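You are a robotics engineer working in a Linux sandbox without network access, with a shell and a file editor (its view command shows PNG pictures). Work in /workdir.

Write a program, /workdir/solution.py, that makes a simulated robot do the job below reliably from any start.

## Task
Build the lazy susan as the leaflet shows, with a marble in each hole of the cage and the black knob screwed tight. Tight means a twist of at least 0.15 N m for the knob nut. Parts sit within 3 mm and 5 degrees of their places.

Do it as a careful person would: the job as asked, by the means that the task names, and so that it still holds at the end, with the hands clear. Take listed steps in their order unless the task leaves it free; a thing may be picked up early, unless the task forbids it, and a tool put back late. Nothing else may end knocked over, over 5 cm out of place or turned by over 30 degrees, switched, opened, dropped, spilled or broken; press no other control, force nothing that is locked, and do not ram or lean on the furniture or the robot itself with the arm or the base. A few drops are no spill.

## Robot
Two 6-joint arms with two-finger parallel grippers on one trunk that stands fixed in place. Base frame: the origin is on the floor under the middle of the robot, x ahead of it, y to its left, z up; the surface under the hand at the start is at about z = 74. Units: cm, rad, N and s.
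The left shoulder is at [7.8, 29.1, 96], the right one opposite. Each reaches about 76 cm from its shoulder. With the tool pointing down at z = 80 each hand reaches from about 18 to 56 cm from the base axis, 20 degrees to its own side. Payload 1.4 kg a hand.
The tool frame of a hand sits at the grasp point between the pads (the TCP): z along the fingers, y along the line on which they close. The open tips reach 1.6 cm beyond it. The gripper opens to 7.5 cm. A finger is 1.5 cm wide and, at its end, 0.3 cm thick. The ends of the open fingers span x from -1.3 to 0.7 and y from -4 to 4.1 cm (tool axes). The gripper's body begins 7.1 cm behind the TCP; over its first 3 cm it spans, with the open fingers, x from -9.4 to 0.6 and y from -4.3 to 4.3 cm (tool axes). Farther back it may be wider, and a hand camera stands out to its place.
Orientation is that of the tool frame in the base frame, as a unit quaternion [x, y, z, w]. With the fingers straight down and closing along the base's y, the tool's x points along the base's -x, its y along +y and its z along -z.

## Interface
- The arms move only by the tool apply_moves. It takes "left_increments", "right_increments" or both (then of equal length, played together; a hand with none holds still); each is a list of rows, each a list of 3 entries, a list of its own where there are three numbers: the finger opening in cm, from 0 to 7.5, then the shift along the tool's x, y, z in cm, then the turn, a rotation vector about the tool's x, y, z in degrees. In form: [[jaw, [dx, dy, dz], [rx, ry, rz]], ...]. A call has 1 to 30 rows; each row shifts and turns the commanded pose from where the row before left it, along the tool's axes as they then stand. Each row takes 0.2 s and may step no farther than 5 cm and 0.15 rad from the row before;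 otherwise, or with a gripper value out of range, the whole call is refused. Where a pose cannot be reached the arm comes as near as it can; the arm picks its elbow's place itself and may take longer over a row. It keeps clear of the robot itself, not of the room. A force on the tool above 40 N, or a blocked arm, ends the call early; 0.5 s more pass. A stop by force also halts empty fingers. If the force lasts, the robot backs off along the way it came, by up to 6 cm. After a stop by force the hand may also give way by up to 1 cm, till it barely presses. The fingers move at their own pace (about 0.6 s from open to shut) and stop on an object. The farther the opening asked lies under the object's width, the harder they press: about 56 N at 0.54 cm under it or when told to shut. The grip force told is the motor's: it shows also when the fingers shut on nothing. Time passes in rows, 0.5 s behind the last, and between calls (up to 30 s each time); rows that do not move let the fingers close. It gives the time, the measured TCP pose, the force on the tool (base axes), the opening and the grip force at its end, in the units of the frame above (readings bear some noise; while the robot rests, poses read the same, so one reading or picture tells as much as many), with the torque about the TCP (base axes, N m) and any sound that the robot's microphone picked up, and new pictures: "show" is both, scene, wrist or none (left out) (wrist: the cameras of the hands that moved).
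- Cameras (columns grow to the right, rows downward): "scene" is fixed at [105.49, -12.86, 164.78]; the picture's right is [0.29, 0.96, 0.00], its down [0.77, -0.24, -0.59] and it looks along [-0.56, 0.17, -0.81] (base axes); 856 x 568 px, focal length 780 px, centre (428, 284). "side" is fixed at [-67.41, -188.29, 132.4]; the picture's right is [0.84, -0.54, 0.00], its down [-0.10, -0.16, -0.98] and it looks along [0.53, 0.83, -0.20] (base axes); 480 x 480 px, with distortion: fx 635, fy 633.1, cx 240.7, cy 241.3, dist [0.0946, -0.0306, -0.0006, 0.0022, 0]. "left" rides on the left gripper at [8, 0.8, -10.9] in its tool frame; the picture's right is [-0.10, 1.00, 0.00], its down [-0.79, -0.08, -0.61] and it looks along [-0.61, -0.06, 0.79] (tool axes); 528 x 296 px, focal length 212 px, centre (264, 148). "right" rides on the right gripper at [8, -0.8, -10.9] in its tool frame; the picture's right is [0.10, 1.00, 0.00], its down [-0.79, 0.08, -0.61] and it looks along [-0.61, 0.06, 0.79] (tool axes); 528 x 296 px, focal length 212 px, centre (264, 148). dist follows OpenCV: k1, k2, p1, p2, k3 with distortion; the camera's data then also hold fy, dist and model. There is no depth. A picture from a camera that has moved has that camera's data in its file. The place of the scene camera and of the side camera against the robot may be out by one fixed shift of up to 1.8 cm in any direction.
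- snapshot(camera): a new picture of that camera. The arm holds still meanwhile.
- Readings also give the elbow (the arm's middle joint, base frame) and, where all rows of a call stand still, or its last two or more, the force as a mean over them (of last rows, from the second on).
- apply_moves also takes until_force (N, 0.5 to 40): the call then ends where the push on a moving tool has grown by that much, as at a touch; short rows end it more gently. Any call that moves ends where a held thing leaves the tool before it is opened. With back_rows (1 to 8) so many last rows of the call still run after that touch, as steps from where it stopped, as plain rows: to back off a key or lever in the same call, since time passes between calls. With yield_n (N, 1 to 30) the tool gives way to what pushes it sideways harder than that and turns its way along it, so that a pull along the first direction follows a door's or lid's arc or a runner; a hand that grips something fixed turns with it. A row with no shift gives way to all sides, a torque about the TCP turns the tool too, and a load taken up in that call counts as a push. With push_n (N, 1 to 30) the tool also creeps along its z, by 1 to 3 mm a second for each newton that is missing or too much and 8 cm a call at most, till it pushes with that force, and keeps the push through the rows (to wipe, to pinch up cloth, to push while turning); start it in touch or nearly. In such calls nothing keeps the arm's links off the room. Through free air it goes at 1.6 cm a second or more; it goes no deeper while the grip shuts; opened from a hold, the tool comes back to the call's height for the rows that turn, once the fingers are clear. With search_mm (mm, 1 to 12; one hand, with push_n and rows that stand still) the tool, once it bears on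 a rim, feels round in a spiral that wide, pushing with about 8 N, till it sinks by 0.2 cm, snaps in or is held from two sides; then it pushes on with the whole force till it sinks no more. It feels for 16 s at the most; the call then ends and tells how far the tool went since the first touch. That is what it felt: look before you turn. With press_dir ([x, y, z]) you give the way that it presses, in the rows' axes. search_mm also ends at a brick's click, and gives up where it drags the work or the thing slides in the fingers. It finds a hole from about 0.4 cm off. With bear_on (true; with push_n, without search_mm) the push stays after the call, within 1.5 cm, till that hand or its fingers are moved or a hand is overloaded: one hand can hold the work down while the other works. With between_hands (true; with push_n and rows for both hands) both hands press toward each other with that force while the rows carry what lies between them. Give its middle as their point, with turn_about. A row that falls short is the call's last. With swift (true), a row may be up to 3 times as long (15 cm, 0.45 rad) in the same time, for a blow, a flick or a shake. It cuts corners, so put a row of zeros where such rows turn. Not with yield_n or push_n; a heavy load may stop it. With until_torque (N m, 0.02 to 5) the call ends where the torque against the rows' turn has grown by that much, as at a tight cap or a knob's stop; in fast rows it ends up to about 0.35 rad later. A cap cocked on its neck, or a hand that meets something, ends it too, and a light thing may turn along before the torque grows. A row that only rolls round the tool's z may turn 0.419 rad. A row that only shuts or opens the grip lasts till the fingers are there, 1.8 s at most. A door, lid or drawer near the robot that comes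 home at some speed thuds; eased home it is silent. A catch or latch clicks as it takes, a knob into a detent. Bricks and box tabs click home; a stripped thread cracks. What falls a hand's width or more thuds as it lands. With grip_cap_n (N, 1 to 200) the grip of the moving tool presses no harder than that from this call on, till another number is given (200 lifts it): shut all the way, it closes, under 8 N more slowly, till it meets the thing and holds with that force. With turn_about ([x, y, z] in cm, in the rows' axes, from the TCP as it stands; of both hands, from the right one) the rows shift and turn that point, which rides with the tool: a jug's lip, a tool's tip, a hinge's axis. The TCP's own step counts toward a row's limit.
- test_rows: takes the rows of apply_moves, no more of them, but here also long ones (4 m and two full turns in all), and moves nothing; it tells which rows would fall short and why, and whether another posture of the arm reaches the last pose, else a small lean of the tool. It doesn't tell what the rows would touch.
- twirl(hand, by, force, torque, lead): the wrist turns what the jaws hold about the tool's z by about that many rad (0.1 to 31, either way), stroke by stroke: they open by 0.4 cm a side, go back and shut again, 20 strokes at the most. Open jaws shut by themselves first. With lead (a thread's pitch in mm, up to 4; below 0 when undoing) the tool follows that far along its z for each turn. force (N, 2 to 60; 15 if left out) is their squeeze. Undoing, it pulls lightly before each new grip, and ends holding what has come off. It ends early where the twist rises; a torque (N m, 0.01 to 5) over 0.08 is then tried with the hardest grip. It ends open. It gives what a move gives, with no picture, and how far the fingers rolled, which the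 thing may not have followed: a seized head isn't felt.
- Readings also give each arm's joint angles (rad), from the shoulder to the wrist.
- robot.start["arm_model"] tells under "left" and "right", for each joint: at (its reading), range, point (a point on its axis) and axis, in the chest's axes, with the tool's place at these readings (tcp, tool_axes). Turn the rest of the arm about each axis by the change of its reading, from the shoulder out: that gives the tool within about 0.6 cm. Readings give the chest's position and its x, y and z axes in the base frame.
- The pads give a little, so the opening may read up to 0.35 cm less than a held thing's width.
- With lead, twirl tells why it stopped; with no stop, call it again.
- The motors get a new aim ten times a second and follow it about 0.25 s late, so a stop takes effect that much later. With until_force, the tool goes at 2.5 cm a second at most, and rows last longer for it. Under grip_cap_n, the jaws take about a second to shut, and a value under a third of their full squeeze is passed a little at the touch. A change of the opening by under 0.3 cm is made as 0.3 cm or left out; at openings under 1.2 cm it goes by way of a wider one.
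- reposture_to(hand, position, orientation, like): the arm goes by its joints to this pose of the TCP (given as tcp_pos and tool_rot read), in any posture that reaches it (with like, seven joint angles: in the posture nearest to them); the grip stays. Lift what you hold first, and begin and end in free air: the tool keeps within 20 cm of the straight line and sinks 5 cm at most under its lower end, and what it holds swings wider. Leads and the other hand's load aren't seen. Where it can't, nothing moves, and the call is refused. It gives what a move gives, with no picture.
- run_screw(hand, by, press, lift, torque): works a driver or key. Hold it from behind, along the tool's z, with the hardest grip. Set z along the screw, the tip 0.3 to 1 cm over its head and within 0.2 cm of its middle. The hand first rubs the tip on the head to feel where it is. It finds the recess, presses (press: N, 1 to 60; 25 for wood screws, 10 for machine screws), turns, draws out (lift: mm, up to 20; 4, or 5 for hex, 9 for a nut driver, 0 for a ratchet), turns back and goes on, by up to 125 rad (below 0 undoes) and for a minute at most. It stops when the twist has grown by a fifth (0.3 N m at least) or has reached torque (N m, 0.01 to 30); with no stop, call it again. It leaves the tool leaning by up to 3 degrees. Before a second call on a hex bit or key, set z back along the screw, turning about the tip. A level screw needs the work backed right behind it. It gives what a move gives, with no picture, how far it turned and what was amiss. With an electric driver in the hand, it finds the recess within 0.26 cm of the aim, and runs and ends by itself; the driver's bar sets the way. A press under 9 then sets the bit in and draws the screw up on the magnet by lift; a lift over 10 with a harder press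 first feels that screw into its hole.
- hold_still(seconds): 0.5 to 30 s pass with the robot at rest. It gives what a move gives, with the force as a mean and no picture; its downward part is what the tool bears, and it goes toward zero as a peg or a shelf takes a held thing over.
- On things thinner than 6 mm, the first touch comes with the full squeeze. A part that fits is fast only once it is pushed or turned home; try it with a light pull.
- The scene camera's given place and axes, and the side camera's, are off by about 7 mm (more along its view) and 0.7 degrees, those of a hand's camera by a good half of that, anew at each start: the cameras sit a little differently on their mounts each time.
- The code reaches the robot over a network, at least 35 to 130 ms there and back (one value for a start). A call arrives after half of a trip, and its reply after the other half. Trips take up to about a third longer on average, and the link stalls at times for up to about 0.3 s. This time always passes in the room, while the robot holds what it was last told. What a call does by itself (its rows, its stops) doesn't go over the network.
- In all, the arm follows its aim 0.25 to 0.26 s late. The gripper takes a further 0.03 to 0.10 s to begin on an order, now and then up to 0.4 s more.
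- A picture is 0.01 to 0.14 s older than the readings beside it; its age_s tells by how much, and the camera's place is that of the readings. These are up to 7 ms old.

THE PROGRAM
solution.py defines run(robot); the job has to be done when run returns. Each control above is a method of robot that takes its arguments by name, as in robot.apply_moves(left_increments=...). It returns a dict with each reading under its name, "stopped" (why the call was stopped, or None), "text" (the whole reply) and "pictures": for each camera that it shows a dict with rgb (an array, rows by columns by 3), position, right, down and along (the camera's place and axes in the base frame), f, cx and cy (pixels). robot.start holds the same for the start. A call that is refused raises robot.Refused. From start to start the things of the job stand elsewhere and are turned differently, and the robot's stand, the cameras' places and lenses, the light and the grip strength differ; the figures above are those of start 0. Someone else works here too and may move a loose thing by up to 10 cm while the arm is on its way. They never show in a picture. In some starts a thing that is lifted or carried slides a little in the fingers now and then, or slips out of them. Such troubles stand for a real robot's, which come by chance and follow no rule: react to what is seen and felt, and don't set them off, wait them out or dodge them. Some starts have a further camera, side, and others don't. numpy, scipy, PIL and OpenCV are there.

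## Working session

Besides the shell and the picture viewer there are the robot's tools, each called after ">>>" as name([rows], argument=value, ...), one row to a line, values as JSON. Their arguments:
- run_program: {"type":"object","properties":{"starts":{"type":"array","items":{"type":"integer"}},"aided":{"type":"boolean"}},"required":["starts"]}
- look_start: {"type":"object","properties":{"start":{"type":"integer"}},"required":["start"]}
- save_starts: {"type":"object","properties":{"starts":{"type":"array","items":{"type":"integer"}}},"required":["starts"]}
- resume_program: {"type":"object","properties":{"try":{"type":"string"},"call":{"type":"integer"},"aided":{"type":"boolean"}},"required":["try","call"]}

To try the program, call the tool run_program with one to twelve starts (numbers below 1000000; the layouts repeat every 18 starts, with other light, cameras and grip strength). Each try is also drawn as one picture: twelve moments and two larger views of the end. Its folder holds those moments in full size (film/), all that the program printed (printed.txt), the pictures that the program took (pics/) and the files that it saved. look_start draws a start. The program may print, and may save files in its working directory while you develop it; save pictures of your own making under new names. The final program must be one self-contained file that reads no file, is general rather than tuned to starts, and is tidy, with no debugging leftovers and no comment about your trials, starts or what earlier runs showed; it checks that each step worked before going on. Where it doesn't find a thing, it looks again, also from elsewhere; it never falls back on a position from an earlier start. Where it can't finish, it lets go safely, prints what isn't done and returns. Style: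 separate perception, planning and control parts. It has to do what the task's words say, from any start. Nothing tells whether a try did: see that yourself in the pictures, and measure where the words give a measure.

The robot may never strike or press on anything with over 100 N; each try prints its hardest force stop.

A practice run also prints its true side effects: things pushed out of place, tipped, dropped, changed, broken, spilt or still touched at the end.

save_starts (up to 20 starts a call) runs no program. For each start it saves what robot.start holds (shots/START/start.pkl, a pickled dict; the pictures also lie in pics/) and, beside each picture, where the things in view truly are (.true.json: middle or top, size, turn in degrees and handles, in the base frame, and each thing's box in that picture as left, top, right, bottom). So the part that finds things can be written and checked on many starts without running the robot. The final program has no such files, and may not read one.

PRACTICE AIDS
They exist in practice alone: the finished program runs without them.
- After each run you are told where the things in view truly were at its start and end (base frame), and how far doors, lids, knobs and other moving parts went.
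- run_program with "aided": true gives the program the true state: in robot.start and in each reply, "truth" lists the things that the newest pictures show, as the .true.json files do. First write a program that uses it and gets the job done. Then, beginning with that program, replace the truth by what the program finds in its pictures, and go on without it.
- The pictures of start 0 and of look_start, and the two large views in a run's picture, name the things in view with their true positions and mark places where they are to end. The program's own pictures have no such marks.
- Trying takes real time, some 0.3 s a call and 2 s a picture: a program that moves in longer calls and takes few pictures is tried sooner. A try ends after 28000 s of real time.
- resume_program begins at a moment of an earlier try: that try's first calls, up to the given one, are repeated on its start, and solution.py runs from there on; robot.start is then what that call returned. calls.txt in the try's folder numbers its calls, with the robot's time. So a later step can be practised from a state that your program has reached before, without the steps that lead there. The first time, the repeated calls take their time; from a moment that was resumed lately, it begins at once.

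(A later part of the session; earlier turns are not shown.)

```bash
cd /workdir && ls -la . src && cat src/a_geometry.py src/c_arm.py
```

```text
.:
total 276
drwxr-xr-x  8 agent agent  4096 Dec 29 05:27 .
drwxr-xr-x 22 root  root   4096 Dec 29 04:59 ..
-rw-r--r--  1 agent agent 96110 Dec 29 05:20 ba.pkl
-rw-r--r--  1 agent agent  5986 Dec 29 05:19 ba.py
-rw-r--r--  1 agent agent 85447 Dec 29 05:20 ba2.pkl
-rw-r--r--  1 agent agent  1255 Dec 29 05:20 ba2.py
-rw-r--r--  1 agent agent  2460 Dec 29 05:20 ba3.py
-rw-r--r--  1 agent agent  1931 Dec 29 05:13 e1.py
-rw-r--r--  1 agent agent  1578 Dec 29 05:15 e2.py
-rw-r--r--  1 agent agent   978 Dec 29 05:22 e3.py
-rw-r--r--  1 agent agent  3747 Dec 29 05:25 fb.py
-rw-r--r--  1 agent agent  1650 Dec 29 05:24 jt.py
-rw-r--r--  1 agent agent  1983 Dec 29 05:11 kin.py
-rw-r--r--  1 agent agent   428 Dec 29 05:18 ld.py
-rw-r--r--  1 agent agent   834 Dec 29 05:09 mont.py
drwxr-xr-x  2 agent agent  4096 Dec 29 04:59 pics
drwxr-xr-x  7 agent agent  4096 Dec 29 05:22 runs
drwxr-xr-x 20 agent agent  4096 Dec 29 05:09 shots
-rw-r--r--  1 agent agent  3005 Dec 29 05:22 solution.py
drwxr-xr-x  2 agent agent  4096 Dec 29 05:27 src
drwxr-xr-x  3 agent agent  4096 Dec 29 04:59 start0
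drwxr-xr-x  2 agent agent  4096 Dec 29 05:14 v
-rw-r--r--  1 agent agent  2908 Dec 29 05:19 vis.py
-rw-r--r--  1 agent agent  2027 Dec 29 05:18 xlib.py

src:
total 20
drwxr-xr-x 2 agent agent 4096 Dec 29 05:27 .
drwxr-xr-x 8 agent agent 4096 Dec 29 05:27 ..
-rw-r--r-- 1 agent agent 2665 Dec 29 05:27 a_geometry.py
-rw-r--r-- 1 agent agent 4827 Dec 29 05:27 c_arm.py
"""Builds the lazy susan: base, bush, cage, six marbles, top, washer, knob nut.

Lengths are in cm and angles in rad. A pose is a 4 x 4 matrix in the base frame.
The sections are: geometry, part models, arm model, perception, planning, control, the job.
"""
from collections import namedtuple

import cv2
import numpy as np
from scipy.spatial.transform import Rotation

# ---------------------------------------------------------------- geometry

DEG = np.pi / 180
UP = np.array([0.0, 0.0, 1.0])


def unit(v):
    return v / np.maximum(np.linalg.norm(v, axis=-1, keepdims=True), 1e-9)


def rotation(vector):
    return cv2.Rodrigues(np.asarray(vector, float))[0]


def rotation_vector(matrix):
    return Rotation.from_matrix(matrix).as_rotvec()


def make_pose(place=(0, 0, 0), axes=None):
    pose = np.eye(4)
    pose[:3, 3] = place
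    if axes is not None:
        pose[:3, :3] = axes
    return pose


def upright(place, yaw=0.0):
    return make_pose(place, rotation(yaw * UP))


def inverse(pose):
    return make_pose(-pose[:3, :3].T @ pose[:3, 3], pose[:3, :3].T)


def apply(pose, points):
    return np.asarray(points, float) @ pose[:3, :3].T + pose[:3, 3]


def moved(pose, shift, turn=(0, 0, 0)):
    """The pose shifted, and turned about its own origin, along the base's axes."""
    return make_pose(pose[:3, 3] + shift, rotation(turn) @ pose[:3, :3])


def raised(pose, height):
    return moved(pose, height * UP)


def difference(a, b):
    """The shift and turn that take pose b to pose a."""
    return np.r_[a[:3, 3] - b[:3, 3], rotation_vector(a[:3, :3] @ b[:3, :3].T)]


def lever(offset):
    """Maps a small shift and turn about a point to the same motion about a point `offset` away."""
    matrix = np.eye(6)
    matrix[:3, 3:] = np.cross(np.eye(3), offset).T
    return matrix


def spread(across, up, lean, spin):
    """Covariance of a pose from its standard deviations."""
    return np.diag(np.square([across, across, up, lean, lean, spin]))


def lean_of(pose):
    """The angle between a pose's z axis and the vertical."""
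    return np.arccos(np.clip(pose[2, 2], -1, 1))


def levelled(pose):
    """The pose turned the shortest way so that its z axis is vertical."""
    return moved(pose, 0, unit(np.cross(pose[:3, 2], UP)) * lean_of(pose))


def tool_axes(yaw, tilt):
    """Fingers down and closing level; they point `tilt` forward along the heading `yaw`."""
    return rotation(yaw * UP) @ rotation([0, -tilt, 0]) @ np.diag([-1.0, 1.0, -1.0])


def heading(vector):
    return np.arctan2(vector[1], vector[0])


def apart(a, b):
    """Level distance between two points."""
    return np.hypot(a[0] - b[0], a[1] - b[1])


# ---------------------------------------------------------------- arm model

JOINTS = [0, 1, 3, 4, 5, 6]


class ArmModel:
    """One arm's kinematics as its motors tell them, and the learnt errors of those readings."""

    # Joint offsets, give under the arm's weight, camera shift and turn, the foot's shift and turn.
    ERROR_SIGMA = np.r_[np.array([0.5, 1, 1, 3, 3, 3]) * DEG, np.array([0.15, 0.2, 0.5, 1]) * DEG,
                        [0.1] * 3, [0.3 * DEG] * 3, 0.2, 0.2, 0.4, 0.4 * DEG, 0.7 * DEG, 0.2 * DEG]
    LINK_MASSES = np.array([1.4, 1.0, 0.5, 0.9])

    def __init__(self, start, side):
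        model = start["arm_model"][side]
        chest = make_pose(start["chest position"], np.array(start["chest axes"]).T)
        self.home = np.array(model["at"])[JOINTS]
        self.limits = np.array(model["range"])[JOINTS]
        self.points = apply(chest, np.array(model["point"])[JOINTS])
        self.axes = unit(np.array(model["axis"])[JOINTS] @ chest[:3, :3].T)
        axes = Rotation.from_matrix(np.array(model["tool_axes"]).T).as_matrix()
        self.tool = chest @ make_pose(model["tcp"], axes)
        self.foot = self.points[0]
        self.errors = np.zeros(len(self.ERROR_SIGMA))
        self.covariance = np.diag(self.ERROR_SIGMA ** 2)
        self.given_mount = np.eye(4)
        self.mount = np.eye(4)

    def chain(self, joints):
        """The tool's pose, and each joint's axis and a point on it."""
        turn, shift, axes, points = np.eye(3), np.zeros(3), [], []
        for axis, point, angle in zip(self.axes, self.points, joints - self.home):
            axes.append(turn @ axis)
            points.append(turn @ point + shift)
            turn = turn @ rotation(axis * angle)
            shift = points[-1] - turn @ point
        return make_pose(shift, turn) @ self.tool, np.array(axes), np.array(points)

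    @staticmethod
    def jacobian(place, axes, points):
        return np.r_[np.cross(axes, place - points).T, axes.T]

    def solve(self, pose, guess=None):
        """Joint angles for a pose as read, or None where it is out of reach."""
        if guess is None:
            guess = self.home.copy()
            guess[1:] = 0.4, 1.5, 1.0, 1.57, 0
            swing = heading(pose[:3, 3] - self.foot) - heading(self.points[3] - self.foot)
            guess[0] += swing * self.axes[0, 2]
        joints, weight = guess.copy(), np.array([1, 1, 1, 20, 20, 20])
        for _ in range(30):
            tool, axes, points = self.chain(joints)
            miss = weight * difference(pose, tool)
            if np.linalg.norm(miss) < 2e-3:
                return joints
            slope = weight[:, None] * self.jacobian(tool[:3, 3], axes, points)
            step = np.linalg.solve(slope.T @ slope + 0.05 * np.eye(6), slope.T @ miss)
            joints = np.clip(joints + step / max(1, 2 * abs(step).max()), *self.limits.T)
        return None

    def weight_moments(self, joints):
        """Roughly the moments (N m) that the arm's weight puts on its joints."""
        tool, axes, points = self.chain(joints)
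        centres = [points[1:3].mean(0), points[2:4].mean(0), points[4], points[5] + 4 * tool[:3, 2]]
        moments = np.zeros(6)
        for joint, first in zip((1, 2, 3, 4), (0, 1, 2, 3)):
            arm = self.LINK_MASSES[first:] @ (centres[first:] - points[joint])
            moments[joint] = axes[joint] @ np.cross(arm, -0.098 * UP)
        return moments

    def correct(self, joints, tool):
        """The camera's true pose for a tool pose as read, and its derivatives by the errors."""
        e, moments = self.errors, self.weight_moments(joints)
        bent, axes, points = self.chain(joints + e[:6] + np.r_[0, e[6:10], 0] * moments)
        foot = moved(make_pose(self.foot), e[16:19], e[19:22]) @ make_pose(-self.foot)
        flange = foot @ bent @ inverse(self.chain(joints)[0]) @ tool
        camera = flange @ moved(self.mount, e[10:13], e[13:16])
        by_joint = self.jacobian(camera[:3, 3], axes, points)
        slope = np.c_[by_joint, (by_joint * moments)[:, 1:5], np.kron(np.eye(2), flange[:3, :3]),
                      lever(camera[:3, 3] - self.foot)]
        return camera, slope

    def true_tool(self, joints, tool):
        return self.correct(joints, tool)[0] @ inverse(self.mount)

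    def as_read(self, pose, guess=None):
        """The reading and the joint angles at which the fingers truly have this pose."""
        tool, joints = pose, guess
        if joints is None:
            joints = self.solve(moved(pose, 6 * unit(self.foot - pose[:3, 3])))
        for _ in range(3):
            if joints is None:
                break
            read = self.chain(joints)[0]
            tool = read @ inverse(self.true_tool(joints, read)) @ pose
            joints = self.solve(tool, joints)
        return tool, joints
```

```bash
cd /workdir && cat xlib.py && cat vis.py && cat e3.py && cat ld.py
```

```text
import numpy as np, pickle, cv2
from scipy.spatial.transform import Rotation as Rot
np.set_printoptions(precision=2,suppress=True,linewidth=200)
LOG=[]
def save():
    pickle.dump(LOG,open('log.pkl','wb'))
def toolR(yaw,tilt):
    return Rot.from_euler('z',yaw,degrees=True).as_matrix()@Rot.from_euler('y',-tilt,degrees=True).as_matrix()@np.diag([-1.,1,-1])
class Arm:
    def __init__(s,robot,side):
        s.r=robot;s.side=side;s.last=robot.start
        s.p,s.R=s.read();s.jaw=min(7.5,robot.start[side+'_grip_width'])
    def read(s):
        return np.array(s.last[s.side+'_tcp_pos'],float),Rot.from_quat(s.last[s.side+'_tool_rot']).as_matrix()
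    def rows(s,p,R,jaw,step,n=None):
        p=np.array(p,float)
        rv=Rot.from_matrix(s.R.T@R).as_rotvec()
        n=n or int(max(1,np.ceil(np.linalg.norm(p-s.p)/step),np.ceil(np.linalg.norm(rv)/0.14)))
        dp=(p-s.p)/n;out=[];Rc=s.R
        for i in range(n):
            out.append([jaw,(Rc.T@dp).tolist(),np.degrees(rv/n).tolist()])
            Rc=Rc@Rot.from_rotvec(rv/n).as_matrix()
        return out
    def go(s,p=None,R=None,jaw=None,step=3,still=0,n=None,tag='',**kw):
        p=s.p if p is None else np.array(p,float);R=s.R if R is None else R
        s.jaw=s.jaw if jaw is None else jaw
        rows=s.rows(p,R,s.jaw,step,n)+[[s.jaw,[0,0,0],[0,0,0]]]*still
        s.last=s.r.apply_moves(**{s.side+'_increments':rows},**kw)
        s.p,s.R=p,R
        s.note(tag)
        return s.last
    def note(s,tag=''):
        mp,mR=s.read();L=s.last
        say(tag,s.side,'t',L['time_s'],'cmd',s.p,'err',mp-s.p,'rot',np.degrees(Rot.from_matrix(mR@s.R.T).as_rotvec()),'F',L[s.side+'_ft_force'],'T',L[s.side+'_torque'],'w',L[s.side+'_grip_width'],L[s.side+'_gripper_force'],L['stopped'] or '')
        LOG.append(dict(L,tag=tag,side=s.side,cp=s.p.copy(),cR=s.R.copy()))
def thing(rep,name):
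    t=rep['truth']; t=t['things'] if isinstance(t,dict) else t
    return [x for x in t if x['name']==name]
def say(*a):
    with open('say.txt','a') as f: print(*a,file=f)
import numpy as np, cv2
from scipy.spatial.transform import Rotation as Rot
def rot(v): return cv2.Rodrigues(np.asarray(v,float))[0]
def unit(v): return v/np.maximum(np.linalg.norm(v,axis=-1,keepdims=True),1e-9)
ANY=np.zeros(3);BRIGHTER=np.ones(3)/3**.5;DARKER=-BRIGHTER
WHITER=unit(np.array([0.1,0.45,1.0]));WOODIER=-WHITER
class View:
    def __init__(s,pic):
        s.rgb=cv2.GaussianBlur(pic['rgb'].astype('f4'),(0,0),0.6)
        s.pos=np.array(pic['position'],float);s.axes=Rot.from_matrix(np.array([pic['right'],pic['down'],pic['along']]).T).as_matrix()
        s.f=pic['f'];s.c=np.array([pic['cx']-.5,pic['cy']-.5]);s.free=np.ones(s.rgb.shape[:2],bool)
    def project(s,P):
        q=(P-s.pos)@s.axes
        return s.f*q[...,:2]/np.maximum(q[...,2:],0.5)+s.c
    def usable(s,uv,m=3):
        h,w=s.free.shape
        u=np.round(uv[...,0]).astype(int);v=np.round(uv[...,1]).astype(int)
        return (u>=m)&(u<w-m)&(v>=m)&(v<h-m)&s.free[np.clip(v,0,h-1),np.clip(u,0,w-1)]
def hidden(P,eye,solids):
    out=np.zeros(len(P),bool);d=eye-P
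    for r,z0,z1 in solids:
        dz=np.where(abs(d[:,2])<1e-6,1e-6,d[:,2])
        a=(z0+.03-P[:,2])/dz;b=(z1-.03-P[:,2])/dz
        lo=np.maximum(np.minimum(a,b),0);hi=np.minimum(np.maximum(a,b),1)
        t=np.clip(-(P[:,:2]*d[:,:2]).sum(1)/np.maximum((d[:,:2]**2).sum(1),1e-9),lo,np.maximum(hi,lo))
        out|=(hi>lo)&(np.linalg.norm(P[:,:2]+t[:,None]*d[:,:2],axis=1)<r-.02)
    return out
def circle(r,z,n,at=(0,0)):
    a=(np.arange(n)+.5)*2*np.pi/n;O=np.c_[np.cos(a),np.sin(a),0*a]
    return r*O+[at[0],at[1],z],np.c_[-O[:,1],O[:,0],0*a],O
def normals(view,P,T,O):
    uv=view.project(P);t=unit(view.project(P+.01*T)-uv);n=np.stack([-t[...,1],t[...,0]],-1)
    return uv,n*np.sign(((view.project(P+.01*O)-uv)*n).sum(-1,keepdims=True)+1e-12)
def edges(view,uv,n,W,reach):
    s=np.arange(-reach-1,reach+1.01,.5);t=np.c_[-n[:,1],n[:,0]]
    prof=0
    for k in (-1,0,1):
        q=(uv[:,None]+k*t[:,None]+s[None,:,None]*n[:,None]).astype('f4')
        prof=prof+cv2.remap(view.rgb,q[...,0],q[...,1],cv2.INTER_CUBIC,borderMode=cv2.BORDER_REPLICATE)/3
    d=prof[:,2:]-prof[:,:-2];s=s[1:-1]
    r=np.where(W.any(1)[:,None],(d*W[:,None]).sum(-1),np.linalg.norm(d,axis=-1))
    peak=(r[:,1:-1]>=r[:,:-2])&(r[:,1:-1]>r[:,2:])
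    val=np.where(peak,r[:,1:-1]*np.exp(-.5*(s[1:-1]/(.8*reach))**2),0)
    k=val.argmax(1)+1;i=np.arange(len(k))
    a,b,c=r[i,k-1],r[i,k],r[i,k+1]
    off=s[k]+.25*(a-c)/np.minimum(a-2*b+c,-1e-6)
    return np.clip(off,-reach-1,reach+1),np.where(val[i,k-1]>0,b,0)
def finger_mask(view,side,jaw):
    m=np.zeros(view.free.shape,np.uint8);g=jaw*7.6
    for sg in (-1,1):
        k=(1 if side=='right' else -1)*sg*jaw*.6
        cv2.fillPoly(m,[np.int32([[264+sg*(g-16),106+k],[264+sg*(g+18),106+k],[264+sg*(2*g+60),190],[264+sg*(2*g+90),230],[264+sg*(2*g+60),296],[264+sg*(g-16),296]])],1)
    m[205:,120:420]=1
    view.free=m==0
def run(robot):
    try:
        R=Arm(robot,'right');L=Arm(robot,'left')
        L.go([25,40,100],toolR(20,0),tag='away')
        O=toolR(30,33)
        R.go([54,-1.5,88],O,tag='above')
        R.go([58.7,1.1,86],O,jaw=4,still=2,tag='above')
        R.go([58.7,1.1,80],O,step=1.5,still=2,tag='at',show='both')
        R.go(jaw=0,still=4,tag='shut',show='both')
        for dz in (.5,.5,1,3):
            R.go(R.p+[0,0,dz],step=.5,still=3,tag='lift',until_force=20)
        R.go(still=3,tag='held',show='both');say(thing(R.last,'turntable base'))
        R.go([38,0,85],step=1.5,still=3,tag='carried',show='both');say(thing(R.last,'turntable base'))
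        R.go([38,0,81],step=1,still=3,tag='low')
        for i in range(10):
            R.go(R.p-[0,0,.2],still=3,tag='down')
        R.go(jaw=4,still=3,tag='open',show='both');say(thing(R.last,'turntable base'))
        R.go(R.p+[-3,-2,10],still=3,tag='up',show='both');say(thing(R.last,'turntable base'))
    finally: save()
import pickle,glob,numpy as np,cv2
from scipy.spatial.transform import Rotation as Rot
np.set_printoptions(precision=3,suppress=True,linewidth=200)
def load(run):
    return pickle.load(open(f'runs/{run}/log.pkl','rb'))
def mount(e,side):
    p=e['pictures'][side];R=Rot.from_quat(e[side+'_tool_rot']).as_matrix();t=np.array(e[side+'_tcp_pos'])
    return R.T@(p['position']-t),R.T@np.array([p['right'],p['down'],p['along']]).T
```

```bash
cd /workdir && cat ba.py && cat fb.py && cat ba3.py && cat mont.py && ls v runs/*
```

```text
from ld import *
from vis import *
from scipy.optimize import least_squares
from scipy.sparse import lil_matrix
import sys
D=dict(bt=1.8,ri=4.9,ro=7.4,bR=9.5,ct=.6,cR=8.1,hp=6.2,hr=1.2,cho=1.08,chz=2.0,ch_r=2.0,tR=11.3,tRi=10.5,tz=2.6,tf=1.2,thz=3.2,tho=1.08,wz=.9,wr=1.6,wh=.45,bias=0,f=212.1,k1=0)
def circles(D,T):
    out=[]
    b=T['turntable base'];b=np.r_[b[:2],74]
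    sol=[(D['bR'],0,D['bt']),(.7,D['bt'],9.9)]
    out+=[('ri',b,D['ri'],D['bt'],(0,0),WHITER,sol,80),('ro',b,D['ro'],D['bt'],(0,0),WOODIER,sol,100),('bR',b,D['bR'],D['bt'],(0,0),ANY,sol,100)]
    c=np.r_[T['marble cage'][:2],74.6];sol=[(D['cR'],0,D['ct']),(D['ch_r'],0,D['chz'])]
    out+=[('cR',c,D['cR'],D['ct'],(0,0),WOODIER,sol,100),('cho',c,D['cho'],D['chz'],(0,0),BRIGHTER,sol,20),('ch_r',c,D['ch_r'],D['chz'],(0,0),ANY,sol,20)]
    for k in range(6):
        a=np.radians(30+60*k);out.append(('hr',c,D['hr'],D['ct'],(D['hp']*np.cos(a),D['hp']*np.sin(a)),WHITER,sol,20))
    t=np.r_[T['turntable top'][:2],74.6];sol=[(2.1,0,3.2)]
    out+=[('tR',t,D['tR'],D['tz'],(0,0),DARKER,sol,100),('tRi',t,D['tRi'],D['tz'],(0,0),BRIGHTER,sol,100),('tho',t,D['tho'],D['thz'],(0,0),BRIGHTER,sol,24),('tf',t,D['tRi'],D['tf'],(0,0),DARKER,sol,100)]
    w=np.r_[T['thick washer'][:2],74.6]
    out+=[('wr',w,D['wr'],D['wz'],(0,0),ANY,[],24),('wh',w,D['wh'],D['wz'],(0,0),BRIGHTER,[],10)]
    return out
def points(D,T,eye,only=None):
    P=[];Tt=[];O=[];W=[];V=[];N=[]
    for name,o,r,z,at,w,sol,n in circles(D,T):
        p,t,oo=circle(r,z,n,at);v=~hidden(p,eye-o,sol) if only is None else np.ones(n,bool)
        e=unit(eye-o-p);v&=(e[:,2]>.3)&(np.linalg.norm(eye-o)<48)
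        if name=='tf': v&=(e*oo).sum(1)<-.25
        if name=='tRi': v&=(e*oo).sum(1)<-.2
        if name=='tR': v&=(e*oo).sum(1)>.2
        if name=='bR': v&=(e*oo).sum(1)<-.1
        P.append(p+o);Tt.append(t);O.append(oo);W.append(np.tile(w,(n,1)));V.append(v);N+=[name]*n
    return np.concatenate(P),np.concatenate(Tt),np.concatenate(O),np.concatenate(W),np.concatenate(V),np.array(N)
def setpose(v,x):
    v.pos=v.pos0+x[:3];v.axes=rot(x[3:6])@v.axes0
def coarse(v,T):
    P,Tt,O,W,V,N=points(D,T,v.pos0);k=V&np.isin(N,['ri','ro','cR','hr','tho','tRi','tR'])
    uv,n=normals(v,P[k],Tt[k],O[k]);W=W[k];ok=v.usable(uv);uv,n,W=uv[ok],n[ok],W[ok]
    g=cv2.GaussianBlur(v.rgb,(0,0),2);gx=cv2.Sobel(g,-1,1,0)/8;gy=cv2.Sobel(g,-1,0,1)/8
    best=(-1e9,)
    ctr=uv.mean(0)
    for sc in (.94,.97,1,1.03,1.06):
      sh=np.mgrid[-30:31:2,-30:31:2].reshape(2,-1).T
      q=((uv-ctr)[None]*sc+ctr+sh[:,None]).astype('f4')
      r=(cv2.remap(gx,q[...,0],q[...,1],1)*W).sum(-1)*n[:,0]+(cv2.remap(gy,q[...,0],q[...,1],1)*W).sum(-1)*n[:,1]
      s=np.clip(r,-5,10).mean(1)
      if s.max()>best[0]: best=(s.max(),sh[s.argmax()],sc)
    tgt=(uv-ctr)*best[2]+ctr+best[1];PP=P[k][ok]
    def f(x): setpose(v,x);return np.r_[(v.project(PP)-tgt).ravel()/10,x[:3]/1,x[3:]/.05]
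    return least_squares(f,np.zeros(6)).x
def observe(v,T,reach):
    setpose(v,v.x);P,Tt,O,W,V,N=points(D,T,v.pos)
    uv,n=normals(v,P,Tt,O);k=np.where(V&v.usable(uv))[0]
    off,st=edges(v,uv[k],n[k],W[k],reach);g=st>4
    v.k=k[g];v.n=n[k][g];v.tg=(uv[k]+off[:,None]*n[k])[g];v.w=(st/(st+15))[g];v.names=N[v.k]
    v.pol=np.sign(W[v.k].sum(1))
def resid(v,x,P,D):
    setpose(v,x);v.f=D['f'];q=v.project(P[v.k])-v.c;q=q*(1+D['k1']*(q**2).sum(1,keepdims=True)/v.f**2)+v.c
    return (((q-v.tg)*v.n).sum(1)-D['bias']*v.pol)*v.w
def draw(v,T,s=2):
    setpose(v,v.x);P=points(D,T,v.pos)[0];im=cv2.resize(v.raw[:,:,::-1],None,fx=s,fy=s,interpolation=cv2.INTER_CUBIC)
    for p in v.project(P[v.k]): cv2.circle(im,tuple(np.int32((p+.5)*s)),0,(0,255,0),1)
    return im
def views(run):
    L=load(run);T={x['name']:np.array(x['centre']) for x in L[0]['truth']};out=[]
    for e in L:
        if e['tag']!='pic': continue
        v=View(e['pictures'][e['side']]);v.raw=e['pictures'][e['side']]['rgb'];v.e=e;v.T=T;v.run=run;finger_mask(v,e['side'],7.5);v.pos0=v.pos.copy();v.axes0=v.axes.copy()
        v.x=coarse(v,T);out.append(v)
    return out
def refit(v,reaches):
    for reach in reaches:
        observe(v,v.T,reach);P=points(D,v.T,v.pos)[0]
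        v.x=least_squares(lambda x:np.r_[resid(v,x,P,D),x[:3]/10,x[3:]/.5],v.x,loss='cauchy',f_scale=reach/8,x_scale=[1,1,1,.05,.05,.05]).x
    v.r=resid(v,v.x,P,D)
if __name__=='__main__':
    VS=views('003_start0')+views('003_start10')
    for v in VS: refit(v,(6,4,3))
    keys=[k for k in D if k not in('cR','bR','wr','tR')]
    for it in range(4):
        H=np.zeros((len(keys),)*2);g=np.zeros(len(keys));Pc={}
        for v in VS:
            if v.run not in Pc:
                Pc[v.run]=[points(D,v.T,v.pos,1)[0]]+[points(dict(D,**{k:D[k]+1e-3}),v.T,v.pos,1)[0] for k in keys]
            Ps=Pc[v.run];r=resid(v,v.x,Ps[0],D)
            Jd=np.array([(resid(v,v.x,Ps[i+1],dict(D,**{k:D[k]+1e-3}))-r)/1e-3 for i,k in enumerate(keys)]).T
            Jx=np.array([(resid(v,v.x+1e-4*d,Ps[0],D)-r)/1e-4 for d in np.eye(6)]).T
            w=1/(1+(r/(.6 if it<2 else .3))**2);A=np.linalg.inv(Jx.T@(w[:,None]*Jx)+1e-3*np.eye(6));B=Jd.T@(w[:,None]*Jx)
            H+=Jd.T@(w[:,None]*Jd)-B@A@B.T;g+=Jd.T@(w*r)-B@A@(Jx.T@(w*r))
        st=-np.linalg.solve(H+1e-2*np.eye(len(keys)),g)
        for k,d in zip(keys,st): D[k]+=d
        for v in VS: refit(v,(3,2) if it<2 else (2,))
        print({k:round(float(x),3) for k,x in D.items()},'med',np.median([np.median(abs(v.r)) for v in VS]))
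    for name in sorted(set(np.concatenate([v.names for v in VS]))):
        r=np.concatenate([(v.r/v.w)[v.names==name] for v in VS]);print(name,len(r),np.percentile(r,[25,50,75]))
    from mont import mont
    mont([draw(VS[i],VS[i].T,1.6) for i in (0,20,40,55,70,125)],'v/a.png',2)
    pickle.dump((D,[dict(run=v.run,side=v.e['side'],q=v.e[v.e['side']+'_joint angles'],x=v.x,pos0=v.pos0,axes0=v.axes0,med=np.median(abs(v.r)),n=len(v.r),names=set(v.names),F=v.e[v.e['side']+'_ft_force'],Tq=v.e[v.e['side']+'_torque']) for v in VS]),open('ba.pkl','wb'))
from ld import *
from vis import *
from scipy.optimize import least_squares
from mont import mont
# vertices (x, dy, z); segments (a,b,outward)
V0=np.array([[-4.5,0,-4.5],[-1.0,0,0.9],[-0.35,0,1.6],[0.45,0,1.6],[0.45,.3,1.6],[0.6,.6,0.],[0.7,1.0,-1.8],[0.8,1.9,-4.0]])
SEG=[(0,1,(-1,0,.6),14),(1,2,(-1,0,.8),3),(3,4,(0,0,1),3),(4,5,(0,1,0),8),(5,6,(0,1,0),8),(6,7,(0,1,0),10)]
def pts(V,jaw):
    P=[];T=[];O=[]
    for sg in (-1,1):
        W=V*[1,sg,1]+[0,sg*jaw/2,0]
        for a,b,o,n in SEG:
            t=(np.arange(n)+.5)/n;P.append(W[a]+t[:,None]*(W[b]-W[a]));T.append(np.tile(unit(W[b]-W[a]),(n,1)));O.append(np.tile(np.array(o)*[1,sg,1],(n,1)))
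    return np.concatenate(P),np.concatenate(T),np.concatenate(O)
G=[]
def add(es,side,name):
    vs=[]
    for e in es:
        v=View(e['pictures'][side]);v.raw=e['pictures'][side]['rgb'];v.pos0,v.axes0=mount(e,side);v.jaw=e[side+'_grip_width'];vs.append(v)
    G.append(dict(vs=vs,x=np.zeros(6),side=side,name=name))
for s in range(18):
    e=pickle.load(open(f'shots/{s}/start.pkl','rb'))
    for side in ('left','right'): add([e],side,s)
for run in ('003_start0','003_start10'):
    L=load(run)
    for side in ('left','right'): add([e for e in L if e['tag']=='jaw' and e['side']==side],side,run)
def setp(v,x): v.pos=v.pos0+x[:3];v.axes=rot(x[3:])@v.axes0
V=V0.copy()
for g in G:
    v=g['vs'][-1];setp(v,g['x']);P,T,O=pts(V,v.jaw);uv,n=normals(v,P,T,O)
    gr=cv2.GaussianBlur(np.log(v.rgb.mean(2)+15),(0,0),1.5);gx=cv2.Sobel(gr,-1,1,0);gy=cv2.Sobel(gr,-1,0,1)
    sh=np.mgrid[-1:1.01:.1,-1:1.01:.1,-1:1.01:.1].reshape(3,-1).T
    q=v.project(P[None]-sh[:,None]).astype('f4')
    sc=np.clip(cv2.remap(gx,q[...,0],q[...,1],1)*n[:,0]+cv2.remap(gy,q[...,0],q[...,1],1)*n[:,1],-1,1.2).mean(1)
    g['x'][:3]=sh[sc.argmax()]
def obs(reach):
    for g in G:
        for v in g['vs']:
            setp(v,g['x']);P,T,O=pts(V,v.jaw);uv,n=normals(v,P,T,O);off,st=edges(v,uv,n,np.tile(BRIGHTER,(len(P),1)),reach)
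            v.n=n;v.tg=uv+off[:,None]*n;v.w=st/(st+20)
def res(g,x,V):
    out=[]
    for v in g['vs']:
        setp(v,x);out.append(((v.project(pts(V,v.jaw)[0])-v.tg)*v.n).sum(1)*v.w)
    return np.concatenate(out)
free=np.ones((8,3),bool);free[:4,1]=False
for it,reach in enumerate((5,4,3,3,2,2,2,2)):
    obs(reach);nv=free.sum();N=nv+6*len(G);H=np.zeros((N,N));b=np.zeros(N)
    for k,g in enumerate(G):
        r=res(g,g['x'],V);J=[]
        for i in np.argwhere(free):
            W=V.copy();W[tuple(i)]+=1e-3;J.append((res(g,g['x'],W)-r)/1e-3)
        for d in np.eye(6): J.append((res(g,g['x']+1e-4*d,V)-r)/1e-4)
        J=np.array(J).T;w=1/(1+(r/(.15*reach))**2)/.5**2/len(g['vs'])**.5;ix=np.r_[:nv,nv+6*k:nv+6*k+6]
        H[np.ix_(ix,ix)]+=J.T@(w[:,None]*J);b[ix]+=J.T@(w*r);g['r']=r
    pr=np.r_[[1/.15**2]*nv,np.tile([1/.25**2]*3+[1/.005**2]*3,len(G))];cur=np.r_[(V-V0)[free],np.concatenate([g['x'] for g in G])]
    st=-np.linalg.solve(H+np.diag(pr),b+pr*cur);V[free]+=st[:nv]
    for k,g in enumerate(G): g['x']+=st[nv+6*k:nv+6*k+6]
    print(np.median(abs(np.concatenate([g['r'] for g in G]))))
print(V.round(2).tolist())
for side in ('left','right'):
    X=np.array([g['x'] for g in G if g['side']==side]);print(side,X.mean(0),X.std(0))
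for g in G:
    if g['name'] in (0,10) or len(g['vs'])>1: print(g['name'],g['side'],g['x'][:3],np.degrees(g['x'][3:]),np.median(abs(g['r'])))
print([round(float(np.median(abs(g['r']))),2) for g in G])
ims=[]
for g,i in ((G[4],0),(G[27],0),(G[36],3),(G[39],0)):
    v=g['vs'][i];setp(v,g['x']);im=cv2.resize(v.raw[100:200,160:370,::-1],None,fx=4,fy=4,interpolation=cv2.INTER_CUBIC)
    for p in v.project(pts(V,v.jaw)[0]): cv2.circle(im,tuple(np.int32((p+.5-[160,100])*4)),1,(0,255,0),-1)
    ims.append(im)
mont(ims,'v/a.png',2)
from ld import *
from vis import rot
from kin import Kin
from scipy.optimize import least_squares
out=pickle.load(open('ba2.pkl','rb'))
def chain(K,q):
    R=np.eye(3);t=np.zeros(3);A=[];P=[]
    for a,p,d in zip(K.ax,K.pt,q-K.at):
        A.append(R@a);P.append(R@p+t);r=rot(a*d);t=t+R@(p-r@p);R=R@r
    return np.array(A),np.array(P),R@K.tcp+t,R@K.R
def grav(K,q):
    A,P,tcp,R=chain(K,q)
    com=[(P[1]+P[2])/2,(P[2]+P[3])/2,P[4],P[5]+4*R[:,2]];m=[1.4,1.0,.5,.9];first=[1,2,3,5]
    return np.array([sum(mm*A[j]@np.cross(c-P[j],[0,0,-9.81]) for c,mm,f in zip(com,m,first) if f>=j) for j in range(6)])/100
for run in sorted({o['run'] for o in out}):
  for side in ('right','left'):
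    O=[o for o in out if o['run']==run and o['side']==side and o['med']<.2]
    K=Kin(O[0]['model'],np.array([0,0,96.]))
    for o in O:
        A,P,tcp,R=chain(K,o['q']);o['g']=grav(K,o['q'])
        tau=np.array([a@(np.cross(tcp-p,o['F'])/100+o['Tq']) for a,p in zip(A,P)]);o['tau']=tau
        w,V=np.linalg.eigh(np.linalg.inv(np.linalg.inv(o['H']+1e-3*np.eye(6))+np.diag([.03]*3+[.001]*3)**2));o['S']=(V*np.sqrt(w)).T
    def pred(o,p,mode):
        dq=p[:6].copy()
        if 'g' in mode: dq+=p[12:18]*o['g']
        if 'f' in mode: dq+=p[18:24]*o['tau']
        if 's' in mode: dq+=p[24:30]*np.sin(o['q']-K.at)+p[30:36]*(np.cos(o['q']-K.at)-1)
        if 'b' in mode: dq+=p[42:48]*np.tanh(o['g']/.1)
        a,Ra=K.fk(o['q']);b,Rb=K.fk(o['q']+dq)
        c=Ra.T@(o['pos0']-a)+p[6:9];A=Rb@rot(p[9:12])@Ra.T
        pos=b+Rb@c
        if 'w' in mode: pos=rot(p[39:42])@(pos-K.pt[0])+K.pt[0]+p[36:39];A=rot(p[39:42])@A
        return np.r_[pos-o['pos0'],Rot.from_matrix(A).as_rotvec()]
    sig=np.r_[[.05]*6,[.4]*3,[.01]*3,[.03]*6,[.02]*6,[.03]*12,[.3]*3,[.01]*3,[.02]*6]
    for mode in ('','g','gf','gs','gw','gb','gfswb'):
        r=least_squares(lambda p:np.r_[np.concatenate([o['S']@(pred(o,p,mode)-o['x']) for o in O]),p/sig],np.zeros(48),x_scale=sig,loss='soft_l1',f_scale=2,max_nfev=12)
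        e=np.array([pred(o,r.x,mode)-o['x'] for o in O]);rr=r.fun[:-48]
        print(run,side,len(O),mode.ljust(5),'rms',round(np.sqrt(np.mean(rr**2)),2),'z',np.median(abs(e[:,2])).round(3),'tilt',np.degrees(np.median(abs(e[:,3:5]),0)),'dq',np.degrees(r.x[:6]).round(1),'mnt',r.x[6:9].round(2),np.degrees(r.x[9:12]).round(1), 'g',np.degrees(r.x[12:18]).round(2) if mode=='g' else '')
    print('   f',np.degrees(r.x[18:24]),'s',np.degrees(r.x[24:36]).round(1),'w',r.x[36:42])
import cv2, numpy as np, sys
def mont(files, out, cols, scale=1.0, labels=None):
    ims=[]
    for i,f in enumerate(files):
        im=cv2.imread(f) if isinstance(f,str) else f.copy()
        if scale!=1: im=cv2.resize(im,None,fx=scale,fy=scale,interpolation=cv2.INTER_AREA if scale<1 else cv2.INTER_CUBIC)
        cv2.putText(im,labels[i] if labels else str(i),(5,18),0,0.55,(0,255,255),2)
        ims.append(im)
    h=max(i.shape[0] for i in ims); w=max(i.shape[1] for i in ims)
    rows=(len(ims)+cols-1)//cols
    M=np.zeros((rows*h,cols*w,3),np.uint8)
    for k,im in enumerate(ims):
        M[(k//cols)*h:(k//cols)*h+im.shape[0],(k%cols)*w:(k%cols)*w+im.shape[1]]=im
    cv2.imwrite(out,M)
if __name__=='__main__':
    mont(sys.argv[4:],sys.argv[1],int(sys.argv[2]),float(sys.argv[3]),[f.split('/')[-1] for f in sys.argv[4:]])
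runs/002_start0:
calls.txt
film
film.png
log.pkl
pics
printed.txt
solution.py

runs/003_start0:
calls.txt
film
film.png
log.pkl
pics
printed.txt
solution.py

runs/003_start10:
calls.txt
film
film.png
log.pkl
pics
printed.txt
solution.py

runs/003_start6:
film
film.png
log.pkl
pics
printed.txt
solution.py

runs/004_start0:
calls.txt
film
film.png
log.pkl
pics
printed.txt
say.txt
solution.py

v:
a.png
b.png
leaf.png
scenes0.png
scenes1.png
scenes2.png
wr.png
```

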